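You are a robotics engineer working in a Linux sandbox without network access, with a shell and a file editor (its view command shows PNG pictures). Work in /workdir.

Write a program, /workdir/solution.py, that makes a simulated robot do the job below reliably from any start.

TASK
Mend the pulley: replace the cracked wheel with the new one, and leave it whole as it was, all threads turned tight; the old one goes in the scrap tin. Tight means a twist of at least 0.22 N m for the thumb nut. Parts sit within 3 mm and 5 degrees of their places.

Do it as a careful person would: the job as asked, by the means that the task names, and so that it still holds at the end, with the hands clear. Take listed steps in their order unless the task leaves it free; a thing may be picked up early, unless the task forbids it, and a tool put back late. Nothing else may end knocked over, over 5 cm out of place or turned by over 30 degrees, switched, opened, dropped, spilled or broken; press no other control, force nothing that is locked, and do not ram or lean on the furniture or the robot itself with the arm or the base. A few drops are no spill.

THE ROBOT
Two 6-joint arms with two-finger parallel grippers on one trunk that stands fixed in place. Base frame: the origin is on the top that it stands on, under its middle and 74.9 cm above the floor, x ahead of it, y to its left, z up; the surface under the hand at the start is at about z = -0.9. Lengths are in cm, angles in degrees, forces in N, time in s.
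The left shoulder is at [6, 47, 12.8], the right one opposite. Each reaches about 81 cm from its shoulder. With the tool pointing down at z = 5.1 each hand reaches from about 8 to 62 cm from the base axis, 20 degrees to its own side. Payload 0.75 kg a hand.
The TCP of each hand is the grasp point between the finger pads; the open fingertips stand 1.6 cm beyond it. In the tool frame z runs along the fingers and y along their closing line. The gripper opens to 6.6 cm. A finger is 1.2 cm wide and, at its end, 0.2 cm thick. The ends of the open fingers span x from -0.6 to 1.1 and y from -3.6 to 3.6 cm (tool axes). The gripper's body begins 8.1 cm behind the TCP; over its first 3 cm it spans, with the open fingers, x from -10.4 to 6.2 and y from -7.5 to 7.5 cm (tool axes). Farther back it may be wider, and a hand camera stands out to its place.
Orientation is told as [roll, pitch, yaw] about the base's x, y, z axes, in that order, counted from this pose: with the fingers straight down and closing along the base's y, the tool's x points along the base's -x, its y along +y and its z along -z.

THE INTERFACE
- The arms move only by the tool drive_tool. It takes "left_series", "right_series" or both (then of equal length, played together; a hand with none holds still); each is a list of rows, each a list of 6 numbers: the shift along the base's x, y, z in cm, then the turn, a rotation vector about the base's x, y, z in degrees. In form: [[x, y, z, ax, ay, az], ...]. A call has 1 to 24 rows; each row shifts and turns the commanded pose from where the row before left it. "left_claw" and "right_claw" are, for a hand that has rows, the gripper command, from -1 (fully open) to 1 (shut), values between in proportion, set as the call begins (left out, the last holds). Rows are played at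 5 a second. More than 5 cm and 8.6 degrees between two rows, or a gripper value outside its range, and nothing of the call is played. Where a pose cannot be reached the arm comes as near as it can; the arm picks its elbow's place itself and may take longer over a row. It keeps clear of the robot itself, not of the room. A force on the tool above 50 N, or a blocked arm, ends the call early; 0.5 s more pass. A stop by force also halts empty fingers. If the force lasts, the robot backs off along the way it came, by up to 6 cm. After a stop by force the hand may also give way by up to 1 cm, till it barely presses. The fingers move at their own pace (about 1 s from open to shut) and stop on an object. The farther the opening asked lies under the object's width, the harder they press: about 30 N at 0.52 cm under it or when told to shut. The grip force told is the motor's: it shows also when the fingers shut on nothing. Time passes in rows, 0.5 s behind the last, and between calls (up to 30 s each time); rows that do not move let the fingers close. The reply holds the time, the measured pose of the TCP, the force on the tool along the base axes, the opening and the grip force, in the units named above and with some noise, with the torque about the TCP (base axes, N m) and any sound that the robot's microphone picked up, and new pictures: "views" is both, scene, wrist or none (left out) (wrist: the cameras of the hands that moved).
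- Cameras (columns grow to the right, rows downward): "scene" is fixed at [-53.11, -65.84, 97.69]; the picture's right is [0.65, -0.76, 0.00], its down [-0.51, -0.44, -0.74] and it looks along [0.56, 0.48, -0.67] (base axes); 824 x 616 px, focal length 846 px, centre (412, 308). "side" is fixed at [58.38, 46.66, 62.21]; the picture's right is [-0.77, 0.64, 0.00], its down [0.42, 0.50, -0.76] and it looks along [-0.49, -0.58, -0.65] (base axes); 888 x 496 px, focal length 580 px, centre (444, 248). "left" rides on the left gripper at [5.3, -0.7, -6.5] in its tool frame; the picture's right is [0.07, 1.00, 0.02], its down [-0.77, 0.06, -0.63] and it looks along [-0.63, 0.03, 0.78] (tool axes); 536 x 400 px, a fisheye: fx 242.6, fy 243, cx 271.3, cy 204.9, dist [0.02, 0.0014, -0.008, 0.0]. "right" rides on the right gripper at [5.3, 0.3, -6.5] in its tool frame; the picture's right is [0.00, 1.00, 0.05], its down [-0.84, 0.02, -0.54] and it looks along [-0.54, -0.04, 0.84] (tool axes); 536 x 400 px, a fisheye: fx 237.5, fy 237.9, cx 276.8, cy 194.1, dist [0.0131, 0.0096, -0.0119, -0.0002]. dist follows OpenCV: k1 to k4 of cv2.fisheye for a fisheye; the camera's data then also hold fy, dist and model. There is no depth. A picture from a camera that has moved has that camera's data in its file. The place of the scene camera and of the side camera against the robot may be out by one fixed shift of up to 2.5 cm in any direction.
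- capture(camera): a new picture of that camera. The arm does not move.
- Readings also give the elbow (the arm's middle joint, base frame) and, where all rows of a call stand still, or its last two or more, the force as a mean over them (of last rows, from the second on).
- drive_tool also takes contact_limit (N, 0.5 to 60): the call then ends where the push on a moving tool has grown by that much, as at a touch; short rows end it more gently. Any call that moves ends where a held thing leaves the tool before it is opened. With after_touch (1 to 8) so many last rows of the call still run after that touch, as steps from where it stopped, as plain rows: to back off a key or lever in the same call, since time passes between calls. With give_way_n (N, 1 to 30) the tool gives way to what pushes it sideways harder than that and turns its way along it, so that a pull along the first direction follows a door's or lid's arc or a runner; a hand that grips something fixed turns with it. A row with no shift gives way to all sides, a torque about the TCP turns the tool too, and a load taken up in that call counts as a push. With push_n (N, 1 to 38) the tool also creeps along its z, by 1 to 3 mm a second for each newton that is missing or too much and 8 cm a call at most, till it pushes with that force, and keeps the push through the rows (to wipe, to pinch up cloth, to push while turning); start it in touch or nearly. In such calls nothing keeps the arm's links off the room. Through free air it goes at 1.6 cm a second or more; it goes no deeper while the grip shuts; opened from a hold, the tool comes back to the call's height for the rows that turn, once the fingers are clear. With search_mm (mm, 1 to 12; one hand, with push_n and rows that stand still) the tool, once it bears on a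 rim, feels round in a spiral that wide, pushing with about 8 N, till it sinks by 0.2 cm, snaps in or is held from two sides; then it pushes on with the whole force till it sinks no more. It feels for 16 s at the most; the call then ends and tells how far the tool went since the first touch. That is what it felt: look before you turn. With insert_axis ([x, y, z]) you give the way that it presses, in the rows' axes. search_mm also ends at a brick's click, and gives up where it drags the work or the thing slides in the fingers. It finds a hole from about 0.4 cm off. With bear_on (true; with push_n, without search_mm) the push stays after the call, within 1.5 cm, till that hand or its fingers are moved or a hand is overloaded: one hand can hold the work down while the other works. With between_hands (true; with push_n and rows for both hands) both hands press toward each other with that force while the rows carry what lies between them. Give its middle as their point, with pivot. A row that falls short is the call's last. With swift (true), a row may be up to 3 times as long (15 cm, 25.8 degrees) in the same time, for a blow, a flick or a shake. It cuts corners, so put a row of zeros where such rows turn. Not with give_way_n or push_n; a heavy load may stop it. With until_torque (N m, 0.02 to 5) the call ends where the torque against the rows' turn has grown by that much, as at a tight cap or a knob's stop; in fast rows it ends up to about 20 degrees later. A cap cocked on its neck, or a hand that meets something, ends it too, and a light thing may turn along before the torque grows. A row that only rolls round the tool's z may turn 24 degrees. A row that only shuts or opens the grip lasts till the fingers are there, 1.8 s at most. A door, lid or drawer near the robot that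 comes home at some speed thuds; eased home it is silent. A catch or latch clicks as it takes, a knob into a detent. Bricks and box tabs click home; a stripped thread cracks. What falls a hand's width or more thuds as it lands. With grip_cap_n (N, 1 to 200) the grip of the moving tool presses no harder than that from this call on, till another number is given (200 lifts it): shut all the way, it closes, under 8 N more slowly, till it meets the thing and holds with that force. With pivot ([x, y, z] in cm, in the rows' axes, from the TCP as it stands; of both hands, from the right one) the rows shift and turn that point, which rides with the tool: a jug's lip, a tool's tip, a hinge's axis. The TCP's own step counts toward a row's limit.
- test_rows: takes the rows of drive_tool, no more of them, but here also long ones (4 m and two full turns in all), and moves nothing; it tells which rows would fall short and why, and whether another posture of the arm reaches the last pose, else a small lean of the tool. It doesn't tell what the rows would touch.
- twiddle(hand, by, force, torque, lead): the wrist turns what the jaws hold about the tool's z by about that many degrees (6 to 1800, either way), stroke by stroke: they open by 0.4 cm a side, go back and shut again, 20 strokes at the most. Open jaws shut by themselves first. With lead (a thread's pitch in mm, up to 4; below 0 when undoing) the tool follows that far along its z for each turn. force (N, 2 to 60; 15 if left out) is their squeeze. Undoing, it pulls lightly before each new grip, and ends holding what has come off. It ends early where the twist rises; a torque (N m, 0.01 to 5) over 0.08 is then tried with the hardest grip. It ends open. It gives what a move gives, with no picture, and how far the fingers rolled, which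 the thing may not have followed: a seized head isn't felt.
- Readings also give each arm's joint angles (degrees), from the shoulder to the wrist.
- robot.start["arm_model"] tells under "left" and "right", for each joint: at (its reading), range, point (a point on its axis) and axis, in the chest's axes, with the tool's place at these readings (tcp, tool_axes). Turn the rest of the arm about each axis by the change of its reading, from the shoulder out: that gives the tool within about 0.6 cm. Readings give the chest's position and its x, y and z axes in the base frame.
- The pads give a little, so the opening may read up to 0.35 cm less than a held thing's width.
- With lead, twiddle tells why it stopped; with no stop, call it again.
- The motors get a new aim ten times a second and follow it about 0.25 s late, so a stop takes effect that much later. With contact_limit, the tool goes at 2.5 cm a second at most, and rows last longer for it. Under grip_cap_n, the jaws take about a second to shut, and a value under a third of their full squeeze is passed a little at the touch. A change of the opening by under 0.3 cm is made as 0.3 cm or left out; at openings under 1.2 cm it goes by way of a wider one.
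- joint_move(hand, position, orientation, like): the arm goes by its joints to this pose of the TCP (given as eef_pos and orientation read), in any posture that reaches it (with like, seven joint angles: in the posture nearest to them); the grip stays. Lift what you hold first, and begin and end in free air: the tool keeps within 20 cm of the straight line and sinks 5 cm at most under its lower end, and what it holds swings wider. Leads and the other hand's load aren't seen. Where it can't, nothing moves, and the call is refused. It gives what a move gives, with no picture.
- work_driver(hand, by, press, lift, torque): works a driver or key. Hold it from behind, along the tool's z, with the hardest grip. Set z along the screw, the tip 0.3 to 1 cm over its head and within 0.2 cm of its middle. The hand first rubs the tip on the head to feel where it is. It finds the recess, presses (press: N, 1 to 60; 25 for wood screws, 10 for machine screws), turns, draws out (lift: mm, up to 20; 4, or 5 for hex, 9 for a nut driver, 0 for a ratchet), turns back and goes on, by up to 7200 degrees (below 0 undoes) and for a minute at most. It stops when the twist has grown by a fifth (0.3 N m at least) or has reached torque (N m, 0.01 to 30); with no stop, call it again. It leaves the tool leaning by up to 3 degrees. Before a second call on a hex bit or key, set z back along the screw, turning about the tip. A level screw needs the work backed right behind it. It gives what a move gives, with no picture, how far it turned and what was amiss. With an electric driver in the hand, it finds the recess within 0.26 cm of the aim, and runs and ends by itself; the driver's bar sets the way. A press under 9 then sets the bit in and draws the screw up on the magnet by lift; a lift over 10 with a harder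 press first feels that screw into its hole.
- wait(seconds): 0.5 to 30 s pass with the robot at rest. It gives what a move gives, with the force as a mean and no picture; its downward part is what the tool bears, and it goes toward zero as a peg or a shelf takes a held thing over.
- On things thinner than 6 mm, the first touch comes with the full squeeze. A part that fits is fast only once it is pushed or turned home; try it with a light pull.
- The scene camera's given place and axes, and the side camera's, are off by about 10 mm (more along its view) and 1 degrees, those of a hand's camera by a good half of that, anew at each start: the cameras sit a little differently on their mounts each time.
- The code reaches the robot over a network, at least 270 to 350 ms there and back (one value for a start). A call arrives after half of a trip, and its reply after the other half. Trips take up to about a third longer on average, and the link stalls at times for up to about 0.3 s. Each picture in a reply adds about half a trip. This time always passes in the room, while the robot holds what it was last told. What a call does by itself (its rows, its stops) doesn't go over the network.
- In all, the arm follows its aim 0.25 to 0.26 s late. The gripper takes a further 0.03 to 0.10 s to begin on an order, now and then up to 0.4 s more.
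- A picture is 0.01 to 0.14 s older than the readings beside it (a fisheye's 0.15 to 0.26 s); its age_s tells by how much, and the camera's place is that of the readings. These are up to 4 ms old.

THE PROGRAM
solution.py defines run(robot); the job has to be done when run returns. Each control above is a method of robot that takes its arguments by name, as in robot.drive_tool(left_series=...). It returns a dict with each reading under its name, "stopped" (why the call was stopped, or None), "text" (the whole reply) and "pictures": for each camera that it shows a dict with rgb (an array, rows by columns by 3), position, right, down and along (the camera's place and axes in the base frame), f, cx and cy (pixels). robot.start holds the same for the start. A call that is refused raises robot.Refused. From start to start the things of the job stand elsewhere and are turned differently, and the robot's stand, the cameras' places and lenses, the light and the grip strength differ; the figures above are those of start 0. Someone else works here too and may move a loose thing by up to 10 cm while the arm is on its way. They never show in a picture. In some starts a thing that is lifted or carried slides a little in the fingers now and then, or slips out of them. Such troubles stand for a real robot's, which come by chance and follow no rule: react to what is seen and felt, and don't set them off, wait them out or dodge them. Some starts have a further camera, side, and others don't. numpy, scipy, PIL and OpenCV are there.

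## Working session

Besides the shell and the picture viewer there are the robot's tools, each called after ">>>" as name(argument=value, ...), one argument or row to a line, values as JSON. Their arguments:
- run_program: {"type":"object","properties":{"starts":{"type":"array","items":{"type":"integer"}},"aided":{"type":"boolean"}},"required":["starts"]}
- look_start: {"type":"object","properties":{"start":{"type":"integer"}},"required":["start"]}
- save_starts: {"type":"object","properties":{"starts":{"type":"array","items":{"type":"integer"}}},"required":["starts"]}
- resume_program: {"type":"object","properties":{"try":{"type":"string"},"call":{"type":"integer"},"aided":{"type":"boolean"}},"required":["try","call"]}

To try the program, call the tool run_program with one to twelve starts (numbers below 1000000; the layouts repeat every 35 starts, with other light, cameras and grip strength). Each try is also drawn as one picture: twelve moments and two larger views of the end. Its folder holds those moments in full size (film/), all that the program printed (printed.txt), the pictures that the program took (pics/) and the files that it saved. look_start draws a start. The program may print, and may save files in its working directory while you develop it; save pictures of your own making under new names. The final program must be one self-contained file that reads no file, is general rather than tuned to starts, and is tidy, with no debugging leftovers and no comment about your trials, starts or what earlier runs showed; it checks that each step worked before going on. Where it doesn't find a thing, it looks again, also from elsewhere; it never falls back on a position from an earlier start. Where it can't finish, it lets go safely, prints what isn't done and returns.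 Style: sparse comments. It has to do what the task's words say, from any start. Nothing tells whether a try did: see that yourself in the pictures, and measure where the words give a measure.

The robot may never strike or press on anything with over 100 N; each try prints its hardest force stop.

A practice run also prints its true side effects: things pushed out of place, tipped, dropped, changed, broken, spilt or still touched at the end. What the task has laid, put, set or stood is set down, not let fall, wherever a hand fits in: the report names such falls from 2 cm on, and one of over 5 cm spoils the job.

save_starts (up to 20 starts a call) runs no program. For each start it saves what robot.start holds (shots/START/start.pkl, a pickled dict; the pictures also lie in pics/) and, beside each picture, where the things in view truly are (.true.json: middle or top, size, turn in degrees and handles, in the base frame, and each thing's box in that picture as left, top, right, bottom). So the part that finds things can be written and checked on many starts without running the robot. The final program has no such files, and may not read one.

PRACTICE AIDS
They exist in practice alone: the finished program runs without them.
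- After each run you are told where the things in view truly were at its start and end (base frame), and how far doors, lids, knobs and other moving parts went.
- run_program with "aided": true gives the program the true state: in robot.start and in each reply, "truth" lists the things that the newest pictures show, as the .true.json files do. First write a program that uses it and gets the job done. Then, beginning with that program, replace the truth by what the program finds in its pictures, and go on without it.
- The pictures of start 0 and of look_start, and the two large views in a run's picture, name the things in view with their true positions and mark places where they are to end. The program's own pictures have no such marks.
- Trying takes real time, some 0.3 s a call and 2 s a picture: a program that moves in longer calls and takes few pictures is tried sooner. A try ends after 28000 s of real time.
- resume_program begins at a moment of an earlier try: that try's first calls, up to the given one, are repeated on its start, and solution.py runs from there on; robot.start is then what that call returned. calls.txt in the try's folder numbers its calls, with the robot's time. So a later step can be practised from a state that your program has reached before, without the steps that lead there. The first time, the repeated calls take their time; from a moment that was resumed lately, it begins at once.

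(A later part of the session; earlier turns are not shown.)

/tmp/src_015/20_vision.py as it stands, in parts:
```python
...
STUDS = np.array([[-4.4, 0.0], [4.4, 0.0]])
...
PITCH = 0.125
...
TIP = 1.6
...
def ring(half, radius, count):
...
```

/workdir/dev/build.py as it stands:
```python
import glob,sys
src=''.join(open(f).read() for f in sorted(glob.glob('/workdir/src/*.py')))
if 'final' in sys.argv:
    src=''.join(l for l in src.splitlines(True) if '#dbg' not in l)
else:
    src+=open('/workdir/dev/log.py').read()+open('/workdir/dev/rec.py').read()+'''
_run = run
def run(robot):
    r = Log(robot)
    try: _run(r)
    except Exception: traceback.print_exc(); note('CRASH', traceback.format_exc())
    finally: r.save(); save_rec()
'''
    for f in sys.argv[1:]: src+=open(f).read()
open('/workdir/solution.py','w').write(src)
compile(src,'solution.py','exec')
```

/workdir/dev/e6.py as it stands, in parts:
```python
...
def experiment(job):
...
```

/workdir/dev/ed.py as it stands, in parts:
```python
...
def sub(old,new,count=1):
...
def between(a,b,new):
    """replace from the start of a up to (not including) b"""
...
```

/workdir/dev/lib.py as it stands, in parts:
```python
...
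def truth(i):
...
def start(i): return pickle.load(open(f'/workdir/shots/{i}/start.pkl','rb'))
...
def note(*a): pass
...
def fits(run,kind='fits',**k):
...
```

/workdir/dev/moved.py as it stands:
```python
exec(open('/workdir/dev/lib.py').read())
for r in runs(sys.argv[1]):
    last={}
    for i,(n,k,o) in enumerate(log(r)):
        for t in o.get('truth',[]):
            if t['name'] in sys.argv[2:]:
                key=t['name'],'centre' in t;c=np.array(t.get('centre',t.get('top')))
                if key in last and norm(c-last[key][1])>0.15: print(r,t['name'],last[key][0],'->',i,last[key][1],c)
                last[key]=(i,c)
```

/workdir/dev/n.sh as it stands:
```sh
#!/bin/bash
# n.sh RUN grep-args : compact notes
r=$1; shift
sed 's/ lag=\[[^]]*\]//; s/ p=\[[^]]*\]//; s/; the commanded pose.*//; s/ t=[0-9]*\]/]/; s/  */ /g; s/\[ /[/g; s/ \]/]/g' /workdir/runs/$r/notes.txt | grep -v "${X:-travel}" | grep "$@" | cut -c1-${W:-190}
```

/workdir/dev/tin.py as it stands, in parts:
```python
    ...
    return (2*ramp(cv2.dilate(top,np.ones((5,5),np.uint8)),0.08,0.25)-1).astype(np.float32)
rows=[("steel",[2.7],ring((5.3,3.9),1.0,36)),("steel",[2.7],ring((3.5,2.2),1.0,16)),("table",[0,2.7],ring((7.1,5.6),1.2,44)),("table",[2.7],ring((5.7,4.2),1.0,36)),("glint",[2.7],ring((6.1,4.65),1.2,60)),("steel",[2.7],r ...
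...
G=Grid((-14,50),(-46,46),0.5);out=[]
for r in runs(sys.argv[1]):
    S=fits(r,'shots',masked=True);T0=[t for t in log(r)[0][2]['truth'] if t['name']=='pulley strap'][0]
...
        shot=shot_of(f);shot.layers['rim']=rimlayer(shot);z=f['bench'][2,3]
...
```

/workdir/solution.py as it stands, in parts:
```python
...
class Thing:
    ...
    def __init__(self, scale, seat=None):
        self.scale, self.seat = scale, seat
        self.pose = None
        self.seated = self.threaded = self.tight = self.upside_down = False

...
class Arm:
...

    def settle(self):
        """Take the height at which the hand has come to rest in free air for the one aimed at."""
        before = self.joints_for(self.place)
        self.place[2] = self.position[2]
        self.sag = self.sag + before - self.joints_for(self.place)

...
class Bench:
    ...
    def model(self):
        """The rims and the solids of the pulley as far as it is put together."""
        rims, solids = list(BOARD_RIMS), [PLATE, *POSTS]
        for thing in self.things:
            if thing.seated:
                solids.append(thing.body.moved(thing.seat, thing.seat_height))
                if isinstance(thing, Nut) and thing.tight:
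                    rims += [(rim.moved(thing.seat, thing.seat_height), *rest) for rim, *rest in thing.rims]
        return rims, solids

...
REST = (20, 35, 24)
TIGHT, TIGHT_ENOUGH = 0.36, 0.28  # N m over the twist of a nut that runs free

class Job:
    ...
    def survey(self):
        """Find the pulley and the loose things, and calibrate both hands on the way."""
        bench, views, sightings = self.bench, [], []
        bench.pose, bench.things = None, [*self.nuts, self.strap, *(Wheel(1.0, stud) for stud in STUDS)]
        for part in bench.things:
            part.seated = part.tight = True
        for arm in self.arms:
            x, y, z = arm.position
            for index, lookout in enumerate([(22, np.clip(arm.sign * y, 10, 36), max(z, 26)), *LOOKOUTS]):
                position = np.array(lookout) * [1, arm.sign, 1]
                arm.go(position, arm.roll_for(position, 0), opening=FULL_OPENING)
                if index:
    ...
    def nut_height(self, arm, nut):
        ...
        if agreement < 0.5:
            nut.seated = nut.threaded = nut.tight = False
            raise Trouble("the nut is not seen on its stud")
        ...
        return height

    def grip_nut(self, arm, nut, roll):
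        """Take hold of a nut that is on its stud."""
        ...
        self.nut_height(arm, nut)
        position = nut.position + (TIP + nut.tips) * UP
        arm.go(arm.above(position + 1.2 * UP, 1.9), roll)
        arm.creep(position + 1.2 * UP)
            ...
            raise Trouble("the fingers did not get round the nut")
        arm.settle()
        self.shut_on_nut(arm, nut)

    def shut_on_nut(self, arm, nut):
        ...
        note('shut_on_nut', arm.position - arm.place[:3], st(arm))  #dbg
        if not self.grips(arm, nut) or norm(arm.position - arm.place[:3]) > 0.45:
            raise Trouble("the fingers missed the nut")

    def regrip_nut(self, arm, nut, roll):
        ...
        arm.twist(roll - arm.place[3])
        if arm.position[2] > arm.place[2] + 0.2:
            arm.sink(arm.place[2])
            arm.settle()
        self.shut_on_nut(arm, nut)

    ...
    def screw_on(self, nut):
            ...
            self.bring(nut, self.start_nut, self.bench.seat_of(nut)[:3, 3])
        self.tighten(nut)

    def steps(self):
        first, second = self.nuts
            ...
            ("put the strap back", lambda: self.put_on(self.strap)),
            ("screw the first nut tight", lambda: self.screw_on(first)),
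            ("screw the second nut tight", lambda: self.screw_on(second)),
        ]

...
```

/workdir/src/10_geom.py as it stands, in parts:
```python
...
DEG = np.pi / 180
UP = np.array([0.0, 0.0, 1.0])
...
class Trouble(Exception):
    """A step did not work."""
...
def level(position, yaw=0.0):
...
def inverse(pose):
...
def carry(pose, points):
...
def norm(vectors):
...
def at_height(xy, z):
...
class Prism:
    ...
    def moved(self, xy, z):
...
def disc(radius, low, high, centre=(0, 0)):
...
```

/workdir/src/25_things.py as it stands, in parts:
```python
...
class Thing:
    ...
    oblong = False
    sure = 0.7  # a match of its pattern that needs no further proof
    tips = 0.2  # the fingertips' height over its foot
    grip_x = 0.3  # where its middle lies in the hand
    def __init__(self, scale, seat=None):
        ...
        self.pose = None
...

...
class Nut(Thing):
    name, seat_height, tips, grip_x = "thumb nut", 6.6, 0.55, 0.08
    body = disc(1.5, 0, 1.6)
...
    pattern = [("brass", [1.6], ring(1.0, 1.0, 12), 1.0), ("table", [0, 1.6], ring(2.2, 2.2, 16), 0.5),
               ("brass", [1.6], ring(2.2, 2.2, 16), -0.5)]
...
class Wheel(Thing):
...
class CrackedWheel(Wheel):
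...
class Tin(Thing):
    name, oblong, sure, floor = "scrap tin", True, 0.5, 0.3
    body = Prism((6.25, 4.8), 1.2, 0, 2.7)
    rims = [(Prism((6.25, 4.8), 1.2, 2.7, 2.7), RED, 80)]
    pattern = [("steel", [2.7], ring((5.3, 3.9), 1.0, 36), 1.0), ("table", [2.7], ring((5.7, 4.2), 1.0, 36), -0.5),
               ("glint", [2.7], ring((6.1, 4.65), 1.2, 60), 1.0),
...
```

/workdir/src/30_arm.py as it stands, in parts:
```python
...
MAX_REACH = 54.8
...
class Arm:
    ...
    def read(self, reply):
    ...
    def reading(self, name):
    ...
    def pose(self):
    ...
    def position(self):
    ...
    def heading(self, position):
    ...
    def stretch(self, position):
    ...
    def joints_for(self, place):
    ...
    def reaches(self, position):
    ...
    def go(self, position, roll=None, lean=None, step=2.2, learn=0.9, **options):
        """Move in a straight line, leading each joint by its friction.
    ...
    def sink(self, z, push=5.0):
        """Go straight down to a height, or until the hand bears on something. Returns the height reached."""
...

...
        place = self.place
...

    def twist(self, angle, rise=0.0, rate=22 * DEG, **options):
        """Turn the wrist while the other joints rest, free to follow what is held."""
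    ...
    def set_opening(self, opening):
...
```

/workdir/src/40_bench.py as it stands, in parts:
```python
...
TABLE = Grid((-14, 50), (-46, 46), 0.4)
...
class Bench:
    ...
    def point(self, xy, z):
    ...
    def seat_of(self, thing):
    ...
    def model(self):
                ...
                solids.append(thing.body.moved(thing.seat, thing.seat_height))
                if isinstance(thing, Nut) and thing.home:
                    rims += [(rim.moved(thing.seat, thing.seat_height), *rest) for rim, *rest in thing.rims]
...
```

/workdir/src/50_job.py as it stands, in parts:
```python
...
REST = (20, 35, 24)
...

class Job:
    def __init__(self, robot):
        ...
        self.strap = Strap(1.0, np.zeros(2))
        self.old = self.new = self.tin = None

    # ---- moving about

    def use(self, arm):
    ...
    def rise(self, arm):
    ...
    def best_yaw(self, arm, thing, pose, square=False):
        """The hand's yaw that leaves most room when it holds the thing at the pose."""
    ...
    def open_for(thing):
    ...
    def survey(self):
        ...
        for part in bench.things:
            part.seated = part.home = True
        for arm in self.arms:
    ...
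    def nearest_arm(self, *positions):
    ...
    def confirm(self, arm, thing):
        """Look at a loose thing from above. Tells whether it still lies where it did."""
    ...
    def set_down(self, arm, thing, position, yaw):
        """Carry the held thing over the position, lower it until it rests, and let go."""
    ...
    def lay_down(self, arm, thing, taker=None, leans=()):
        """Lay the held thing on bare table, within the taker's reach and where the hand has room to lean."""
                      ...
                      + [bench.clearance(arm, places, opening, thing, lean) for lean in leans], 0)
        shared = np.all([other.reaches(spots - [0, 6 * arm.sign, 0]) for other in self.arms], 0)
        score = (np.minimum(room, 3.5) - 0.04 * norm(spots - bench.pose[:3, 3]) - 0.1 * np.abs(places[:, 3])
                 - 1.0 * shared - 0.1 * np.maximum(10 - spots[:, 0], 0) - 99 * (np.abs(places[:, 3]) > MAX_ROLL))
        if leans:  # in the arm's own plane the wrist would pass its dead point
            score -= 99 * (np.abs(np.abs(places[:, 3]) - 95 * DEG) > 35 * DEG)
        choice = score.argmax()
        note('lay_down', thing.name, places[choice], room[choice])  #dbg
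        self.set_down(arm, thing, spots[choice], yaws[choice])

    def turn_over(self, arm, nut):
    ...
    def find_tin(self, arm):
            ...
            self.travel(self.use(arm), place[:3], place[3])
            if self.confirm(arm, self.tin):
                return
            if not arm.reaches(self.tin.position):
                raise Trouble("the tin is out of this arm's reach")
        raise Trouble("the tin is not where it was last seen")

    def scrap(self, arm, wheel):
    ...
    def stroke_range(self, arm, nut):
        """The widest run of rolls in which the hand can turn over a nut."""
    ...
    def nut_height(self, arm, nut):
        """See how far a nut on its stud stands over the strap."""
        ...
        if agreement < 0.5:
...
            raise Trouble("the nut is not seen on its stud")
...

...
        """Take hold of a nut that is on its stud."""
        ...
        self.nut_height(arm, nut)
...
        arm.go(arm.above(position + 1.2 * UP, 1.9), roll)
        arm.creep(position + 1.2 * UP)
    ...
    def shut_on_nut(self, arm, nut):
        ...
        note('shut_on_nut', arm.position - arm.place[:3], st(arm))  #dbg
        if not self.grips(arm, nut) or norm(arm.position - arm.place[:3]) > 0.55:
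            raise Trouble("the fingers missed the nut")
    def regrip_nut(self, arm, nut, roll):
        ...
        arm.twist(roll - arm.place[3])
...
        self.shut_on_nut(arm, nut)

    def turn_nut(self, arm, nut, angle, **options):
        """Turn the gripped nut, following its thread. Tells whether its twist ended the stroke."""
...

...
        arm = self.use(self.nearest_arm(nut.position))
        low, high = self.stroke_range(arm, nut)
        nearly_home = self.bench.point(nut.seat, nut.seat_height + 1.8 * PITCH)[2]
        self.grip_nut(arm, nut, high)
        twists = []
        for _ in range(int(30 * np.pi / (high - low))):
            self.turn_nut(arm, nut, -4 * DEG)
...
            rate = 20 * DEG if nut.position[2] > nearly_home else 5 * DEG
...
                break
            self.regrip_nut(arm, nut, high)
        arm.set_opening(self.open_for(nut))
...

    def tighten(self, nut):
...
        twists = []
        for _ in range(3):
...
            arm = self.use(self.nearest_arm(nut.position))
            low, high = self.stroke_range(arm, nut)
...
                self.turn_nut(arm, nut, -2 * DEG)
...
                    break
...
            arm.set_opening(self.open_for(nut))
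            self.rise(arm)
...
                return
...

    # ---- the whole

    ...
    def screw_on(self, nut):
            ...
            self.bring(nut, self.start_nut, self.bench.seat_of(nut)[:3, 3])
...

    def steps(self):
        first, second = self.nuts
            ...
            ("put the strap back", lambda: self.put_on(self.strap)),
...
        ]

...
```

```bash
cd /workdir
cat > /tmp/e.py <<'E'
exec(open('/workdir/dev/ed.py').read())
between('    def settle(self):','    def twist(self','''    def recentre(self):
        """Go back to the place aimed at, if the free hand has drifted off it."""
        place = self.place
        if norm(self.position - place[:3]) > 0.25:
            self.place = np.r_[self.position, place[3]]
            self.sag = self.sag + 0.7 * (self.joints_for(place) - self.joints_for(self.place))
            self.go(place[:3], learn=0)

''')
sub('''        if arm.position[2] > arm.place[2] + 0.2:
            arm.sink(arm.place[2])
            arm.settle()
''','        arm.recentre()\n')
sub('        arm.settle()\n','')
sub('def grip_nut(self, arm, nut, roll):','def grip_nut(self, arm, nut, roll, grip_x=0.0):')
sub('        position = nut.position + (TIP + nut.tips) * UP\n','        position = carry(level(nut.position, arm.heading(nut.position) + roll), [grip_x, 0, TIP + nut.tips])\n')
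sub('norm(arm.position - arm.place[:3]) > 0.45:','norm(arm.position - arm.place[:3]) > 0.55:')
sub('TIGHT, TIGHT_ENOUGH = 0.36, 0.28  # N m over the twist of a nut that runs free','SNUG, TIGHT_ENOUGH, TIGHT = 0.17, 0.29, 0.42  # N m over the twist that is read while a nut runs free')
between('    def tighten(self, nut):','    # ---- the whole','''    def run_down(self, nut):
        """Turn a nut down its thread until it bears on the strap."""
        arm = self.use(self.nearest_arm(nut.position))
        low, high = self.stroke_range(arm, nut)
        nearly_home = self.bench.point(nut.seat, nut.seat_height + 1.8 * PITCH)[2]
        self.grip_nut(arm, nut, high)
        twists = []
        for _ in range(int(30 * np.pi / (high - low))):
            self.turn_nut(arm, nut, -4 * DEG)
            twists.append(arm.reading("wrist_torque")[2])
            nut.drag = min(np.median(twists), 0.15)
            rate = 20 * DEG if nut.position[2] > nearly_home else 5 * DEG
            if twists[-1] > nut.drag + SNUG or self.turn_nut(arm, nut, low - arm.place[3], rate=rate, until_torque=SNUG):
                break
            self.regrip_nut(arm, nut, high)
        arm.set_opening(self.open_for(nut))
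        nut.threaded = nut.home = self.nut_height(arm, nut) < 0.3
        if not nut.home:
            raise Trouble("the nut does not come down on the strap")

    def tighten(self, nut):
        """Turn a nut on in small steps until it is tight, or until the pads have slipped on it several times."""
        twists = []
        for _ in range(3):
            if not nut.home:
                self.screw_on(nut)
            arm = self.use(self.nearest_arm(nut.position))
            low, high = self.stroke_range(arm, nut)
            self.grip_nut(arm, nut, (low + high) / 2 + 20 * DEG, grip_x=0.3)
            for _ in range(20):
                self.turn_nut(arm, nut, -2 * DEG)
                twists.append(arm.reading("wrist_torque")[2] - nut.drag)
                if twists[-1] >= TIGHT or norm(arm.position[:2] - arm.place[:2]) > 0.5:
                    break
            note('twists', np.array(twists), nut.drag)  #dbg
            arm.set_opening(self.open_for(nut))
            self.rise(arm)
            if twists[-1] >= TIGHT:
                return
            nut.home = max(twists) > SNUG
        if sorted(twists)[-2] < TIGHT_ENOUGH:
            raise Trouble("the nut does not come tight")

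''')
sub('''        self.tighten(nut)

    def steps''','''        self.run_down(nut)

    def steps''')
sub('''            ("screw the first nut tight", lambda: self.screw_on(first)),
            ("screw the second nut tight", lambda: self.screw_on(second)),
''','''            ("screw the first nut on", lambda: self.screw_on(first)),
            ("screw the second nut on", lambda: self.screw_on(second)),
            # Tightening one nut slackens the other, so they take turns.
            ("tighten the first nut", lambda: self.tighten(first)),
            ("tighten the second nut", lambda: self.tighten(second)),
            ("go over the first nut again", lambda: self.tighten(first)),
            ("go over the second nut again", lambda: self.tighten(second)),
''')
sub('self.seated = self.threaded = self.tight = self.upside_down = False','self.seated = self.threaded = self.home = self.upside_down = False')
sub('isinstance(thing, Nut) and thing.tight','isinstance(thing, Nut) and thing.home')
sub('part.seated = part.tight = True','part.seated = part.home = True')
sub('nut.seated = nut.threaded = nut.tight = False','nut.seated = nut.threaded = nut.home = False')
sub('        nut.threaded = nut.tight = False','        nut.threaded = nut.home = False')
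sub('''    body = disc(1.5, 0, 1.6)
''','''    body = disc(1.5, 0, 1.6)
    drag = 0.15  # N m, read at the wrist while it runs free
''')
E
python /tmp/e.py; grep -n "\.tight\b" src/*.py
python - <<'E'
import re
s=open('/workdir/dev/tin.py').read()
s=re.sub(r'rows=\[.*\n','rows=[("steel",[2.7],ring((5.3,3.9),1.0,36)),("steel",[2.7],ring((3.5,2.2),1.0,16)),("table",[0,2.7],ring((7.1,5.6),1.2,44)),("table",[2.7],ring((5.7,4.2),1.0,36)),("glint",[2.7],ring((6.1,4.65),1.2,60)),("steel",[2.7],ring((7.3,5.8),1.2,44)),("steel",[0.3,2.7],ring((5.3,3.9),1.0,36))]\n',s)
s=re.sub(r'W=\[.*\n','W=[(1,0,1,-.5,1,-.5,0),(0,0,1,-.5,1,-.5,1),(0,0,1,-.7,.5,-.5,1),(0,0,1,-1,.5,-.3,.7)]\n',s)
s=s.replace("for f in S[:5]+S[5::5]:","P={f['pic'] for f in fits(r,name='scrap tin')}\n    for f in [f for i,f in enumerate(S) if i<4 or i%12==0 or f['pic'] in P and i<60 or f['held']=='cracked wheel' and i<40]:")
open('/workdir/dev/tin.py','w').write(s)
E
time python dev/tin.py '017_*'; python - <<'E'
exec(open('/workdir/dev/lib.py').read())
print({truth(i)['new'].get('tilt') for i in range(35)})
E
```

```text
21 104
hit min [[0.57 0.59 0.6  0.63]
 [0.73 0.74 0.74 0.76]
 [0.75 0.78 0.79 0.82]
 [0.75 0.77 0.78 0.82]] median [0.72 0.84 0.91 0.91]
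false max [[0.38 0.44 0.47 0.52]
 [0.46 0.46 0.49 0.59]
 [0.54 0.55 0.57 0.64]
 [0.55 0.58 0.59 0.65]]
margin [[0.27 0.28 0.29 0.29]
 [0.39 0.41 0.45 0.45]
 [0.34 0.34 0.37 0.39]
 [0.34 0.36 0.36 0.38]]
{0}
real	0m26.276s
user	0m25.136s
sys	0m1.032s
```

```bash
cd /workdir && cat > /tmp/e.py <<'E'
exec(open('/workdir/dev/ed.py').read())
sub('[("steel", [2.7], ring((5.3, 3.9), 1.0, 36), 1.0),','[("steel", [0.3, 2.7], ring((5.3, 3.9), 1.0, 36), 1.0),')
sub('name, oblong, sure, floor = "scrap tin", True, 0.5, 0.3','name, oblong, floor = "scrap tin", True, 0.3')
sub('    sure = 0.7  # a match of its pattern that needs no further proof\n','')
sub('''            if self.confirm(arm, self.tin):
                return
            if not arm.reaches(self.tin.position):
                raise Trouble("the tin is out of this arm's reach")
''','''            self.confirm(arm, self.tin)
            if not self.use(arm).reaches(self.tin.position):
                raise Trouble("the tin is out of this arm's reach")
            if norm(self.tin.position[:2] - over[:2]) < 1.5:
                return
''')
E
python /tmp/e.py; W=140 dev/n.sh 017_start24 -B9 -A7 "met something"; W=140 dev/n.sh 017_start24 -B5 -A4 "missed the thumb"
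```

```text
[348] close_on new wheel [0.97] [33.5 26.02 -1.5] [-0.04 -0.08 -0.07 0. 0. 0.]
[360] down [-0.04 -0.07 0.07] roll=-2.5 F=[1.4, -0.2, 3.5] Tz=-0.03 w=6.58 g=0.1 
[361] shut [-0.04 -0.04 0.07] 5.97 roll=-2.7 F=[-1.1, 1.4, -0.6] Tz=0.01 w=5.8 g=32.9 
[363] grasp new wheel 0.86 [0.31 0.06 1.87] [0.45 -0. 1.77] [-1.44 -0.03] -0.00
[363] grasp new wheel 0.75 [0.45 -0. 1.77] [0.33 0.02 1.88] [-0.03 -0.03] 0.00
[363] lay_down new wheel [27.49 2.23 0.43 0.23] 0.15
[365] grasp new wheel 0.81 [0.33 0.02 1.88] [0.39 0.01 1.83] [-0.69 -0.02] 0.00
[365] grasp new wheel 0.72 [0.39 0.01 1.83] [0.34 0.02 1.87] [-0.04 0.02] 0.00
[373] set_down new wheel 1.36 roll=13.2 F=[1.1, -3.4, 11.6] Tz=0.01 w=5.8 g=32.7 
[373] TROUBLE the new wheel met something before it was down
[375] lay_down new wheel [27.49 2.22 0.42 0.23] 0.15
[377] grasp new wheel 0.86 [0.34 0.02 1.87] [0.46 -0. 1.73] [-0.42 -0.02] -0.00
[377] grasp new wheel 0.90 [0.46 -0. 1.73] [0.43 -0. 1.77] [-0.01 0.06] -0.00
[389] set_down new wheel -0.16 roll=12.8 F=[1.5, -0.5, 8.4] Tz=-0.06 w=5.8 g=32.9 
[393] best_yaw new wheel [27.5 2.78 0.2 -0.32] 0.24
[396] recognise new wheel 0.90 0.96 [27.2 2.16 -1.45] [27.34 2.19 -1.69] 0.00
[398] close_on new wheel [0.93] [27.34 2.19 -1.69] [-0.03 0.05 -0.09 -0. 0. 0.]
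[485] best_yaw thumb nut [28.29 -1.99 0.61 -0.7] 2.91
[488] recognise thumb nut 1.00 1.00 [28.42 -2.12 -1.45] [28.5 -2.27 -1.53] -0.00
[490] close_on thumb nut [1. 0.68] [28.5 -2.27 -1.53] [-0.12 0.02 -0.05 -0. 0. 0.]
[501] down [0.08 0.02 0.05] roll=-40.1 F=[0.2, 1.3, 2.6] Tz=-0.02 w=4.67 g=0.1 
[502] shut [0.12 0.08 0.06] 3.20 roll=-40.1 F=[1.7, 1.2, -0.2] Tz=0.03 w=0.0 g=24.3 
[502] TROUBLE the fingers missed the thumb nut
[504] best_yaw thumb nut [28.45 -2.2 0.57 -0.58] 2.73
[507] recognise thumb nut 1.00 1.00 [27.39 -10.14 -1.45] [27.54 -10.3 -1.52] 0.00
[507] best_yaw thumb nut [27.61 -10.26 0.63 -0.52] 2.81
[510] recognise thumb nut 1.00 1.00 [27.44 -10.4 -1.45] [27.5 -10.37 -1.48] 0.00
```

```bash
cd /workdir && cat > /tmp/e.py <<'E'
exec(open('/workdir/dev/ed.py').read())
sub('''        shared = np.all([other.reaches(spots - [0, 6 * arm.sign, 0]) for other in self.arms], 0)
''','''        shared = np.max([other.stretch(spots) for other in self.arms], 0) < MAX_REACH + 8
''')
sub('- 1.0 * shared','- 1.5 * shared')
E
python /tmp/e.py; cat > dev/plan.py <<'E'
exec(open('/workdir/dev/lib.py').read())
OUT=[]
def note(*a):
    if a[0]=='lay_down': OUT.append(f"{a[1][:5]}({a[2][0]:.0f},{a[2][1]:.0f}):{a[3]:.1f}")
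    if a[0]=='best_yaw': OUT.append(f"y:{a[3]:.1f}")
    if a[0]=='stroke_range': OUT.append(f"s:{np.ptp(a[1]):.0f}/{a[2]:.1f}")
def sd(self,arm,thing,p,yaw): thing.pose=level(p,yaw);thing.seated=False
Job.set_down=sd
for i in range(35):
    class R: start=start(i)
    T=truth(i);j=Job(R);b=j.bench;b.pose,b.scale=T['B'],T['s'];OUT.clear()
    k=int(np.argmin([norm(b.point(s,0)[:2]-T['cracked wheel']['centre'][:2]) for s in STUDS]))
    j.old,j.new,j.tin=CrackedWheel(1,STUDS[k]),Wheel(b.scale,STUDS[k]),Tin(1.0);b.things=[*j.nuts,j.strap,j.old,Wheel(1,STUDS[1-k])]
    for p in b.things: p.scale=b.scale;p.pose=b.seat_of(p);p.seated=True
    for t,n in((j.new,'new'),(j.tin,'scrap tin')): t.pose=level([*T[n]['centre'][:2],b.z],T[n]['yaw']*DEG);b.things.append(t)
    xy=TABLE.xy[::2,::2];H=np.maximum(0,-4-xy[...,0])*1.5
    if 'leaflet' in T:
        l=T['leaflet'];P=level(l['centre'],l['yaw']*DEG);w,d,h=l['size'];q=carry(inverse(P),at_height(xy,0));sg=np.sign(carry(inverse(P),b.pose[:3,3])[1])
        H=np.maximum(H,(np.abs(q[...,0])<w/2)*np.clip((d/2-sg*q[...,1])*1.5,0,29))
    b.open_air=.8*distance_transform_edt(H.T[...,None]<=np.arange(0,48,.8))
    for p in(*j.nuts,j.strap):
        a=j.nearest_arm(p.position)
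        if p is not j.strap: j.stroke_range(a,p)
        j.lay_down(a,p)
    for p,goal in((j.old,j.tin.position),(j.new,b.seat_of(j.new)[:3,3])):
        a=j.nearest_arm(p.position,goal)
        if not(a.reaches(p.position) and a.reaches(goal)):
            try: j.lay_down(j.nearest_arm(p.position),p,j.nearest_arm(goal));j.best_yaw(j.nearest_arm(goal),p,p.pose)
            except Trouble as e: OUT.append('NOROOM')
        p.pose=level(goal)
    print(i,*OUT)
E
python dev/plan.py | sed 's/thumb/n/g; s/strap/st/'
```

```text
0 s:324/2.0 n(26,-25):3.7 s:324/2.0 n(17,19):3.6 st(26,21):3.7
1 s:324/1.7 n(30,12):3.8 s:324/1.7 n(15,21):3.5 st(31,20):3.6
2 s:324/2.1 n(18,27):3.8 s:324/2.1 n(27,26):3.5 st(28,35):3.8
3 s:324/1.8 n(24,25):3.6 s:324/1.8 n(22,31):3.7 st(2,16):2.0 crack(16,-6):3.5 y:3.2 new w(16,-6):3.5 y:3.5
4 s:324/1.7 n(20,-14):4.1 s:324/1.7 n(13,21):3.5 st(21,24):3.7 crack(9,-5):0.8 y:0.8 new w(9,-7):0.9 y:0.9
5 s:324/2.0 n(19,29):3.6 s:324/2.0 n(24,21):3.6 st(26,34):3.5 crack(26,1):3.7 y:2.5 new w(26,1):3.7 y:2.6
6 s:324/1.8 n(31,-11):3.9 s:324/1.8 n(32,11):3.7 st(23,23):3.7 crack(30,0):3.7 y:2.8 new w(30,0):3.7 y:2.8
7 s:324/1.9 n(27,24):3.3 s:324/1.9 n(30,15):3.4 st(25,33):3.5 crack(29,-2):3.1 y:2.9 new w(13,-6):3.5 y:3.5
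8 s:324/2.0 n(27,13):3.5 s:324/2.0 n(27,21):3.6 st(28,29):3.5
9 s:324/1.7 n(20,28):3.5 s:324/1.7 n(26,22):3.5 st(27,35):3.6 crack(15,-5):1.8 y:1.8 new w(13,-6):2.9 y:3.1
10 s:324/2.2 n(32,10):3.6 s:324/2.2 n(32,18):3.7 st(29,28):3.5
11 s:324/2.1 n(24,30):3.7 s:324/2.1 n(31,29):3.9 st(5,24):3.3
12 s:324/1.8 n(27,13):3.6 s:324/1.8 n(15,27):3.5 st(22,30):2.5
13 s:324/1.9 n(11,26):3.5 s:324/1.9 n(20,25):3.6 st(26,31):3.7 crack(26,-3):3.8 y:2.7 new w(26,-3):3.8 y:2.6
14 s:324/2.0 n(31,11):3.8 s:324/2.0 n(29,21):3.5 st(29,31):3.5 crack(32,-1):3.6 y:2.8 new w(32,1):3.0 y:2.6
15 s:324/2.0 n(27,-29):3.6 s:324/2.0 n(11,18):3.5 st(33,-35):3.6
16 s:324/1.8 n(32,-11):3.7 s:324/1.8 n(32,-18):3.6 st(33,-26):3.9
17 s:324/1.8 n(29,-12):3.5 s:324/1.8 n(15,18):3.6 st(24,20):3.5
18 s:324/1.8 n(12,-24):3.6 s:324/1.8 n(28,14):3.5 st(21,24):3.6
19 s:324/2.0 n(31,-17):3.9 s:324/2.0 n(13,21):3.5 st(22,25):3.8 crack(9,-7):1.3 y:1.5 new w(9,-7):1.3 y:1.5
20 s:324/1.7 n(23,-16):3.9 s:222/1.0 n(22,-23):3.6 st(32,-13):3.7 crack(24,3):3.5 y:2.8
21 s:324/1.7 n(26,13):3.4 s:324/1.7 n(14,26):3.6 st(22,30):3.7
22 s:324/1.9 n(15,-16):3.7 s:324/1.9 n(29,12):3.5 st(22,25):3.7 crack(31,-1):2.7 y:2.7 new w(31,1):2.8 y:2.5
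23 s:324/1.9 n(29,-15):3.5 s:324/1.9 n(30,-23):3.7 st(26,-30):3.5 crack(27,3):3.2 y:2.7
24 s:324/2.1 n(29,-12):4.0 s:324/2.1 n(13,16):3.6 st(28,-22):3.5 crack(28,-1):3.9 y:2.7 new w(28,-1):3.9 y:2.7
25 s:324/2.2 n(27,14):3.5 s:324/2.2 n(28,23):3.5 st(34,9):3.6
26 s:324/1.7 n(11,22):3.6 s:324/1.7 n(19,26):3.7 st(3,23):3.4 crack(28,-2):2.8 y:2.8
27 s:324/2.2 n(27,-16):3.5 s:324/2.2 n(18,19):3.5 st(28,-36):3.9
28 s:324/1.7 n(28,-12):4.0 s:324/1.7 n(13,-22):3.7 st(21,-24):3.6
29 s:324/2.1 n(24,29):3.5 s:324/2.1 n(29,21):3.6 st(36,31):3.6 crack(28,-0):3.2 y:2.6 new w(28,-0):3.2 y:2.8
30 s:324/1.9 n(18,28):3.7 s:324/1.9 n(8,25):3.8 st(3,16):2.6 crack(26,-3):2.4 y:2.4 new w(26,-3):2.4 y:2.4
31 s:324/2.1 n(20,-16):3.5 s:324/2.1 n(14,21):3.5 st(20,29):3.7 crack(26,-2):1.0 y:0.9 new w(26,-2):1.0 y:0.9
32 s:324/2.2 n(27,19):3.6 s:324/2.2 n(29,13):3.4 st(26,31):3.8
33 s:324/1.8 n(31,-11):3.6 s:324/1.8 n(32,-18):3.8 st(23,-27):3.7 crack(28,-2):2.8 y:2.5 new w(31,-0):3.5 y:3.0
34 s:324/2.1 n(26,14):3.4 s:324/2.1 n(27,23):3.6 st(23,32):3.6 crack(26,2):2.1 y:2.1 new w(26,2):2.1 y:2.1
```

```bash
cd /workdir && cat > /tmp/e.py <<'E'
exec(open('/workdir/dev/ed.py').read())
sub('''        choice = score.argmax()
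        note('lay_down',''','''        for spot in self.blocked_spots:
            score -= 2 * (norm(spots - spot) < 5)
        choice = score.argmax()
        note('lay_down',''')
sub('''        self.set_down(arm, thing, spots[choice], yaws[choice])
''','''        self.blocked_spots.append(spots[choice])
        self.set_down(arm, thing, spots[choice], yaws[choice])
        self.blocked_spots.pop()
''')
sub('''        self.old = self.new = self.tin = None
''','''        self.old = self.new = self.tin = None
        self.blocked_spots = []
''')
E
python /tmp/e.py; python dev/build.py; sed -i 's/a=max(c-9,max(i for i in range(c+1) if .until_torque. in L\[i\]\[1\]))/a=max(i for i in range(c+1) if h+"_claw" in L[i][1])/; s/print(r\[9:\].*/print(r[9:],c,p.round(),yaw(a-1),"turned",(yaw(a-1)-yaw(c+1)+180)%360-180,[L[i][2][h+"_wrist_torque"][2] for i in range(a+1,c+1)])/' dev/tight.py; tail -2 dev/tight.py
```

```text
            a=max(i for i in range(c+1) if h+"_claw" in L[i][1])
            print(r[9:],c,p.round(),yaw(a-1),"turned",(yaw(a-1)-yaw(c+1)+180)%360-180,[L[i][2][h+"_wrist_torque"][2] for i in range(a+1,c+1)])
```

>>> run_program(
  starts=[11,12,17,18,19,21,22,26],
  aided=true,
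)

```text
start 11: the program ran to its end; ended at 1129 s after 625 calls; force stops 0; side effects: none; picture: runs/020_start11/film.png
truly, at the start (base frame, cm): wheel middle [18.5, 15.3, 4.4], turned -91.0 degrees; wheel middle [4.9, 12.2, 0.2], turned -154.0 degrees; pulley strap middle [18.5, 10.6, 5.9], turned -91.0 degrees; thumb nut middle [18.5, 15.3, 7.3], turned -91.0 degrees; thumb nut middle [18.4, 5.9, 7.3], turned -91.0 degrees; cracked wheel middle [18.4, 5.9, 4.4], turned -91.0 degrees; scrap tin top [8.0, -22.2, -0.2], turned 38.0 degrees; leaflet middle [44.6, 1.4, 12.0], turned -70.0 degrees; scrap tin middle [8.0, -22.2, 0.7], turned 38.0 degrees
truly, at the end (base frame, cm): wheel middle [18.5, 15.3, 4.4], turned -91.0 degrees; wheel middle [18.4, 5.9, 4.4], turned -85.0 degrees; pulley strap middle [18.4, 10.5, 5.9], turned -91.0 degrees; thumb nut middle [18.5, 15.3, 7.3], turned 104.0 degrees; thumb nut middle [18.4, 5.9, 7.3], turned 54.0 degrees; cracked wheel middle [8.3, -22.5, 0.6], turned -82.0 degrees; scrap tin top [8.0, -22.2, -0.2], turned 39.0 degrees; scrap tin middle [8.0, -22.2, 0.7], turned 39.0 degrees; leaflet middle [44.6, 1.4, 12.0], turned -70.0 degrees
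Trying again: the thumb nut is not seen under the hand
Trying again: stopped in row 20 (left hand): the held thing left the tool; the commanded pose is now the measured one
The pulley is mended.

start 12: the program ran to its end; ended at 1019 s after 607 calls; force stops 0; side effects: none; picture: runs/020_start12/film.png
truly, at the start (base frame, cm): wheel middle [13.8, 13.7, 3.8], turned -84.0 degrees; wheel middle [2.6, 16.9, 0.1], turned 36.0 degrees; pulley strap middle [14.2, 9.5, 5.2], turned -84.0 degrees; thumb nut middle [13.8, 13.7, 6.4], turned -84.0 degrees; thumb nut middle [14.7, 5.3, 6.4], turned -84.0 degrees; cracked wheel middle [14.7, 5.3, 3.8], turned -84.0 degrees; scrap tin top [24.6, -24.2, -0.2], turned -111.0 degrees; leaflet middle [41.4, 16.5, 12.5], turned -75.0 degrees; scrap tin middle [24.6, -24.2, 0.7], turned -111.0 degrees
truly, at the end (base frame, cm): wheel middle [13.8, 13.7, 3.8], turned -84.0 degrees; wheel middle [14.6, 5.3, 3.8], turned 109.0 degrees; pulley strap middle [14.2, 9.5, 5.2], turned 96.0 degrees; thumb nut middle [13.8, 13.7, 6.4], turned -68.0 degrees; thumb nut middle [14.7, 5.3, 6.4], turned -60.0 degrees; cracked wheel middle [24.7, -23.7, 0.5], turned -172.0 degrees; scrap tin top [24.7, -24.2, -0.2], turned -111.0 degrees; scrap tin middle [24.7, -24.2, 0.7], turned -111.0 degrees; leaflet middle [41.4, 16.5, 12.5], turned -75.0 degrees
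The pulley is mended.

start 17: the program ran to its end; ended at 1169 s after 702 calls; force stops 0; side effects: none; picture: runs/020_start17/film.png
truly, at the start (base frame, cm): wheel middle [1.9, -10.7, -0.2], turned -164.0 degrees; wheel middle [16.7, -4.3, 3.7], turned -93.0 degrees; pulley strap middle [16.9, 0.0, 5.1], turned -93.0 degrees; thumb nut middle [17.2, 4.3, 6.3], turned -93.0 degrees; thumb nut middle [16.7, -4.3, 6.3], turned -93.0 degrees; cracked wheel middle [17.2, 4.3, 3.7], turned -93.0 degrees; scrap tin top [19.3, -26.7, -0.5], turned -108.0 degrees; leaflet middle [45.8, 6.9, 12.0], turned -86.0 degrees; scrap tin middle [19.3, -26.7, 0.4], turned -108.0 degrees
truly, at the end (base frame, cm): wheel middle [17.1, 4.3, 3.7], turned -100.0 degrees; wheel middle [16.7, -4.3, 3.7], turned -93.0 degrees; pulley strap middle [16.9, 0.1, 5.1], turned -93.0 degrees; thumb nut middle [17.2, 4.3, 6.3], turned 105.0 degrees; thumb nut middle [16.7, -4.3, 6.3], turned 113.0 degrees; cracked wheel middle [19.2, -26.3, 0.2], turned -168.0 degrees; scrap tin top [19.3, -26.7, -0.5], turned -108.0 degrees; scrap tin middle [19.3, -26.7, 0.4], turned -108.0 degrees; leaflet middle [45.8, 6.9, 12.0], turned -86.0 degrees
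Trying again: the new wheel is not seen under the hand
Trying again: the strap does not sit in its place
The pulley is mended.

start 18: the program ran to its end; ended at 1513 s after 867 calls; force stops 0; side effects: none; picture: runs/020_start18/film.png
truly, at the start (base frame, cm): wheel middle [17.7, 7.6, 4.2], turned -89.0 degrees; wheel middle [7.5, -15.5, 0.5], turned 169.0 degrees; pulley strap middle [17.8, 3.3, 5.7], turned -89.0 degrees; thumb nut middle [17.7, 7.6, 6.9], turned -89.0 degrees; thumb nut middle [17.8, -1.0, 6.9], turned -89.0 degrees; cracked wheel middle [17.8, -1.0, 4.2], turned -89.0 degrees; scrap tin top [21.3, -16.0, 0.1], turned 89.0 degrees; leaflet middle [45.2, -7.9, 13.4], turned -93.0 degrees; scrap tin middle [21.3, -16.0, 1.1], turned 89.0 degrees
truly, at the end (base frame, cm): wheel middle [17.7, 7.6, 4.2], turned -89.0 degrees; wheel middle [17.9, -1.0, 4.2], turned 180.0 degrees; pulley strap middle [17.8, 3.2, 5.7], turned -88.0 degrees; thumb nut middle [17.7, 7.6, 6.9], turned 176.0 degrees; thumb nut middle [17.8, -1.0, 6.9], turned -96.0 degrees; cracked wheel middle [21.1, -15.6, 0.8], turned -150.0 degrees; scrap tin top [21.3, -16.0, 0.1], turned 89.0 degrees; scrap tin middle [21.3, -16.0, 1.1], turned 89.0 degrees; leaflet middle [45.2, -7.9, 13.4], turned -93.0 degrees
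Trying again: the cracked wheel cannot be told from the good one
Trying again: the new wheel keeps moving
Trying again: the thumb nut did not go over the stud
Trying again: the thumb nut sits askew in the fingers
Trying again: stopped in row 10 (right hand): the held thing left the tool; the commanded pose is now the measured one
The pulley is mended.

start 19: the program ran to its end; ended at 1206 s after 689 calls; force stops 0; side effects: none; picture: runs/020_start19/film.png
truly, at the start (base frame, cm): wheel middle [4.6, -18.8, -0.1], turned 44.0 degrees; wheel middle [18.4, -1.1, 3.9], turned -84.0 degrees; pulley strap middle [18.0, 3.4, 5.3], turned -84.0 degrees; thumb nut middle [17.6, 7.8, 6.6], turned -84.0 degrees; thumb nut middle [18.4, -1.1, 6.6], turned -84.0 degrees; cracked wheel middle [17.6, 7.8, 3.9], turned -84.0 degrees; scrap tin top [18.6, -20.2, -0.5], turned 171.0 degrees; leaflet middle [42.4, 13.2, 12.8], turned -99.0 degrees; scrap tin middle [18.6, -20.2, 0.5], turned 171.0 degrees
truly, at the end (base frame, cm): wheel middle [17.6, 7.8, 3.9], turned -161.0 degrees; wheel middle [18.4, -1.1, 3.9], turned -84.0 degrees; pulley strap middle [18.0, 3.3, 5.3], turned -84.0 degrees; thumb nut middle [17.6, 7.8, 6.6], turned -59.0 degrees; thumb nut middle [18.4, -1.1, 6.6], turned -76.0 degrees; cracked wheel middle [18.8, -19.9, 0.3], turned -15.0 degrees; scrap tin top [18.7, -20.0, -0.5], turned 171.0 degrees; scrap tin middle [18.7, -20.0, 0.5], turned 171.0 degrees; leaflet middle [42.4, 13.2, 12.8], turned -99.0 degrees
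Trying again: the cracked wheel is not seen under the hand
The pulley is mended.

start 21: the program ran to its end; ended at 1192 s after 677 calls; force stops 0; side effects: none; picture: runs/020_start21/film.png
truly, at the start (base frame, cm): wheel middle [13.4, 12.6, 4.0], turned -88.0 degrees; wheel middle [0.2, 13.4, 0.3], turned 123.0 degrees; pulley strap middle [13.5, 8.4, 5.4], turned -88.0 degrees; thumb nut middle [13.4, 12.6, 6.6], turned -88.0 degrees; thumb nut middle [13.7, 4.2, 6.6], turned -88.0 degrees; cracked wheel middle [13.7, 4.2, 4.0], turned -88.0 degrees; scrap tin top [17.8, -15.2, 0.0], turned -112.0 degrees; leaflet middle [42.9, 6.1, 13.8], turned -79.0 degrees; scrap tin middle [17.8, -15.2, 1.0], turned -112.0 degrees
truly, at the end (base frame, cm): wheel middle [13.4, 12.6, 4.0], turned -88.0 degrees; wheel middle [13.6, 4.2, 4.0], turned 76.0 degrees; pulley strap middle [13.6, 8.4, 5.4], turned 92.0 degrees; thumb nut middle [13.4, 12.6, 6.6], turned 19.0 degrees; thumb nut middle [13.7, 4.2, 6.6], turned 152.0 degrees; cracked wheel middle [17.7, -15.1, 0.7], turned -52.0 degrees; scrap tin top [17.8, -15.2, 0.0], turned -112.0 degrees; scrap tin middle [17.8, -15.2, 1.0], turned -112.0 degrees; leaflet middle [42.9, 6.1, 13.8], turned -79.0 degrees
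Trying again: the strap is not seen under the hand
Trying again: the fingers came off the nut
Trying again: stopped in row 14 (left hand): the held thing left the tool; the commanded pose is now the measured one
The pulley is mended.

start 22: the program ran to its end; ended at 460 s after 185 calls; force stops 0; side effects: none; picture: runs/020_start22/film.png
truly, at the start (base frame, cm): wheel middle [1.1, -23.4, 0.5], turned -113.0 degrees; wheel middle [17.6, -0.7, 4.4], turned -90.0 degrees; pulley strap middle [17.6, 3.7, 5.9], turned -90.0 degrees; thumb nut middle [17.6, 8.1, 7.1], turned -90.0 degrees; thumb nut middle [17.6, -0.7, 7.1], turned -90.0 degrees; cracked wheel middle [17.6, 8.1, 4.4], turned -90.0 degrees; scrap tin top [27.4, -20.8, 0.2], turned -107.0 degrees; scrap tin middle [27.4, -20.8, 1.2], turned -107.0 degrees; leaflet middle [47.1, 14.8, 12.2], turned -98.0 degrees
truly, at the end (base frame, cm): wheel middle [1.1, -23.4, 0.5], turned -113.0 degrees; wheel middle [17.6, -0.7, 4.4], turned -90.0 degrees; pulley strap middle [17.6, 3.7, 5.9], turned -90.0 degrees; thumb nut middle [17.6, 8.1, 7.1], turned -90.0 degrees; thumb nut middle [17.6, -0.7, 7.1], turned -90.0 degrees; cracked wheel middle [17.6, 8.1, 4.4], turned -90.0 degrees; scrap tin top [27.4, -20.8, 0.2], turned -107.0 degrees; scrap tin middle [27.4, -20.8, 1.2], turned -107.0 degrees; leaflet middle [47.1, 14.8, 12.2], turned -98.0 degrees
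Trying again: the cracked wheel cannot be told from the good one
Trying again: the cracked wheel cannot be told from the good one
Trying again: the cracked wheel cannot be told from the good one
Trying again: the cracked wheel cannot be told from the good one
Trying again: the cracked wheel cannot be told from the good one
Trying again: the cracked wheel cannot be told from the good one
Trying again: the cracked wheel cannot be told from the good one
Gave up: the cracked wheel cannot be told from the good one. Not done: find the pulley, the new wheel and the tin; take the first nut off; take the second nut off; take the strap off; put the cracked wheel in the tin; fit the new wheel; put the strap back; screw the first nut on; screw the second nut on; tighten the first nut; tighten the second nut; go over the first nut again; go over the second nut again.

start 26: the program ran to its end; ended at 1131 s after 651 calls; force stops 0; side effects: none; picture: runs/020_start26/film.png
truly, at the start (base frame, cm): wheel middle [0.5, 10.9, 0.6], turned 23.0 degrees; wheel middle [17.4, 1.1, 4.3], turned -86.0 degrees; pulley strap middle [17.1, 5.2, 5.6], turned -86.0 degrees; thumb nut middle [16.8, 9.4, 6.9], turned -86.0 degrees; thumb nut middle [17.4, 1.1, 6.9], turned -86.0 degrees; cracked wheel middle [16.8, 9.4, 4.3], turned -86.0 degrees; scrap tin top [5.7, -28.8, 0.3], turned 170.0 degrees; leaflet middle [41.1, 9.3, 13.3], turned -73.0 degrees; scrap tin middle [5.7, -28.8, 1.2], turned 170.0 degrees
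truly, at the end (base frame, cm): wheel middle [16.7, 9.3, 4.3], turned 177.0 degrees; wheel middle [17.4, 1.1, 4.3], turned -86.0 degrees; pulley strap middle [17.0, 5.1, 5.6], turned -86.0 degrees; thumb nut middle [16.8, 9.4, 6.9], turned -154.0 degrees; thumb nut middle [17.4, 1.1, 6.9], turned 173.0 degrees; cracked wheel middle [5.5, -28.5, 1.0], turned 113.0 degrees; scrap tin top [5.7, -28.6, 0.3], turned 170.0 degrees; scrap tin middle [5.7, -28.6, 1.2], turned 170.0 degrees; leaflet middle [41.1, 9.3, 13.3], turned -73.0 degrees
The pulley is mended.
```

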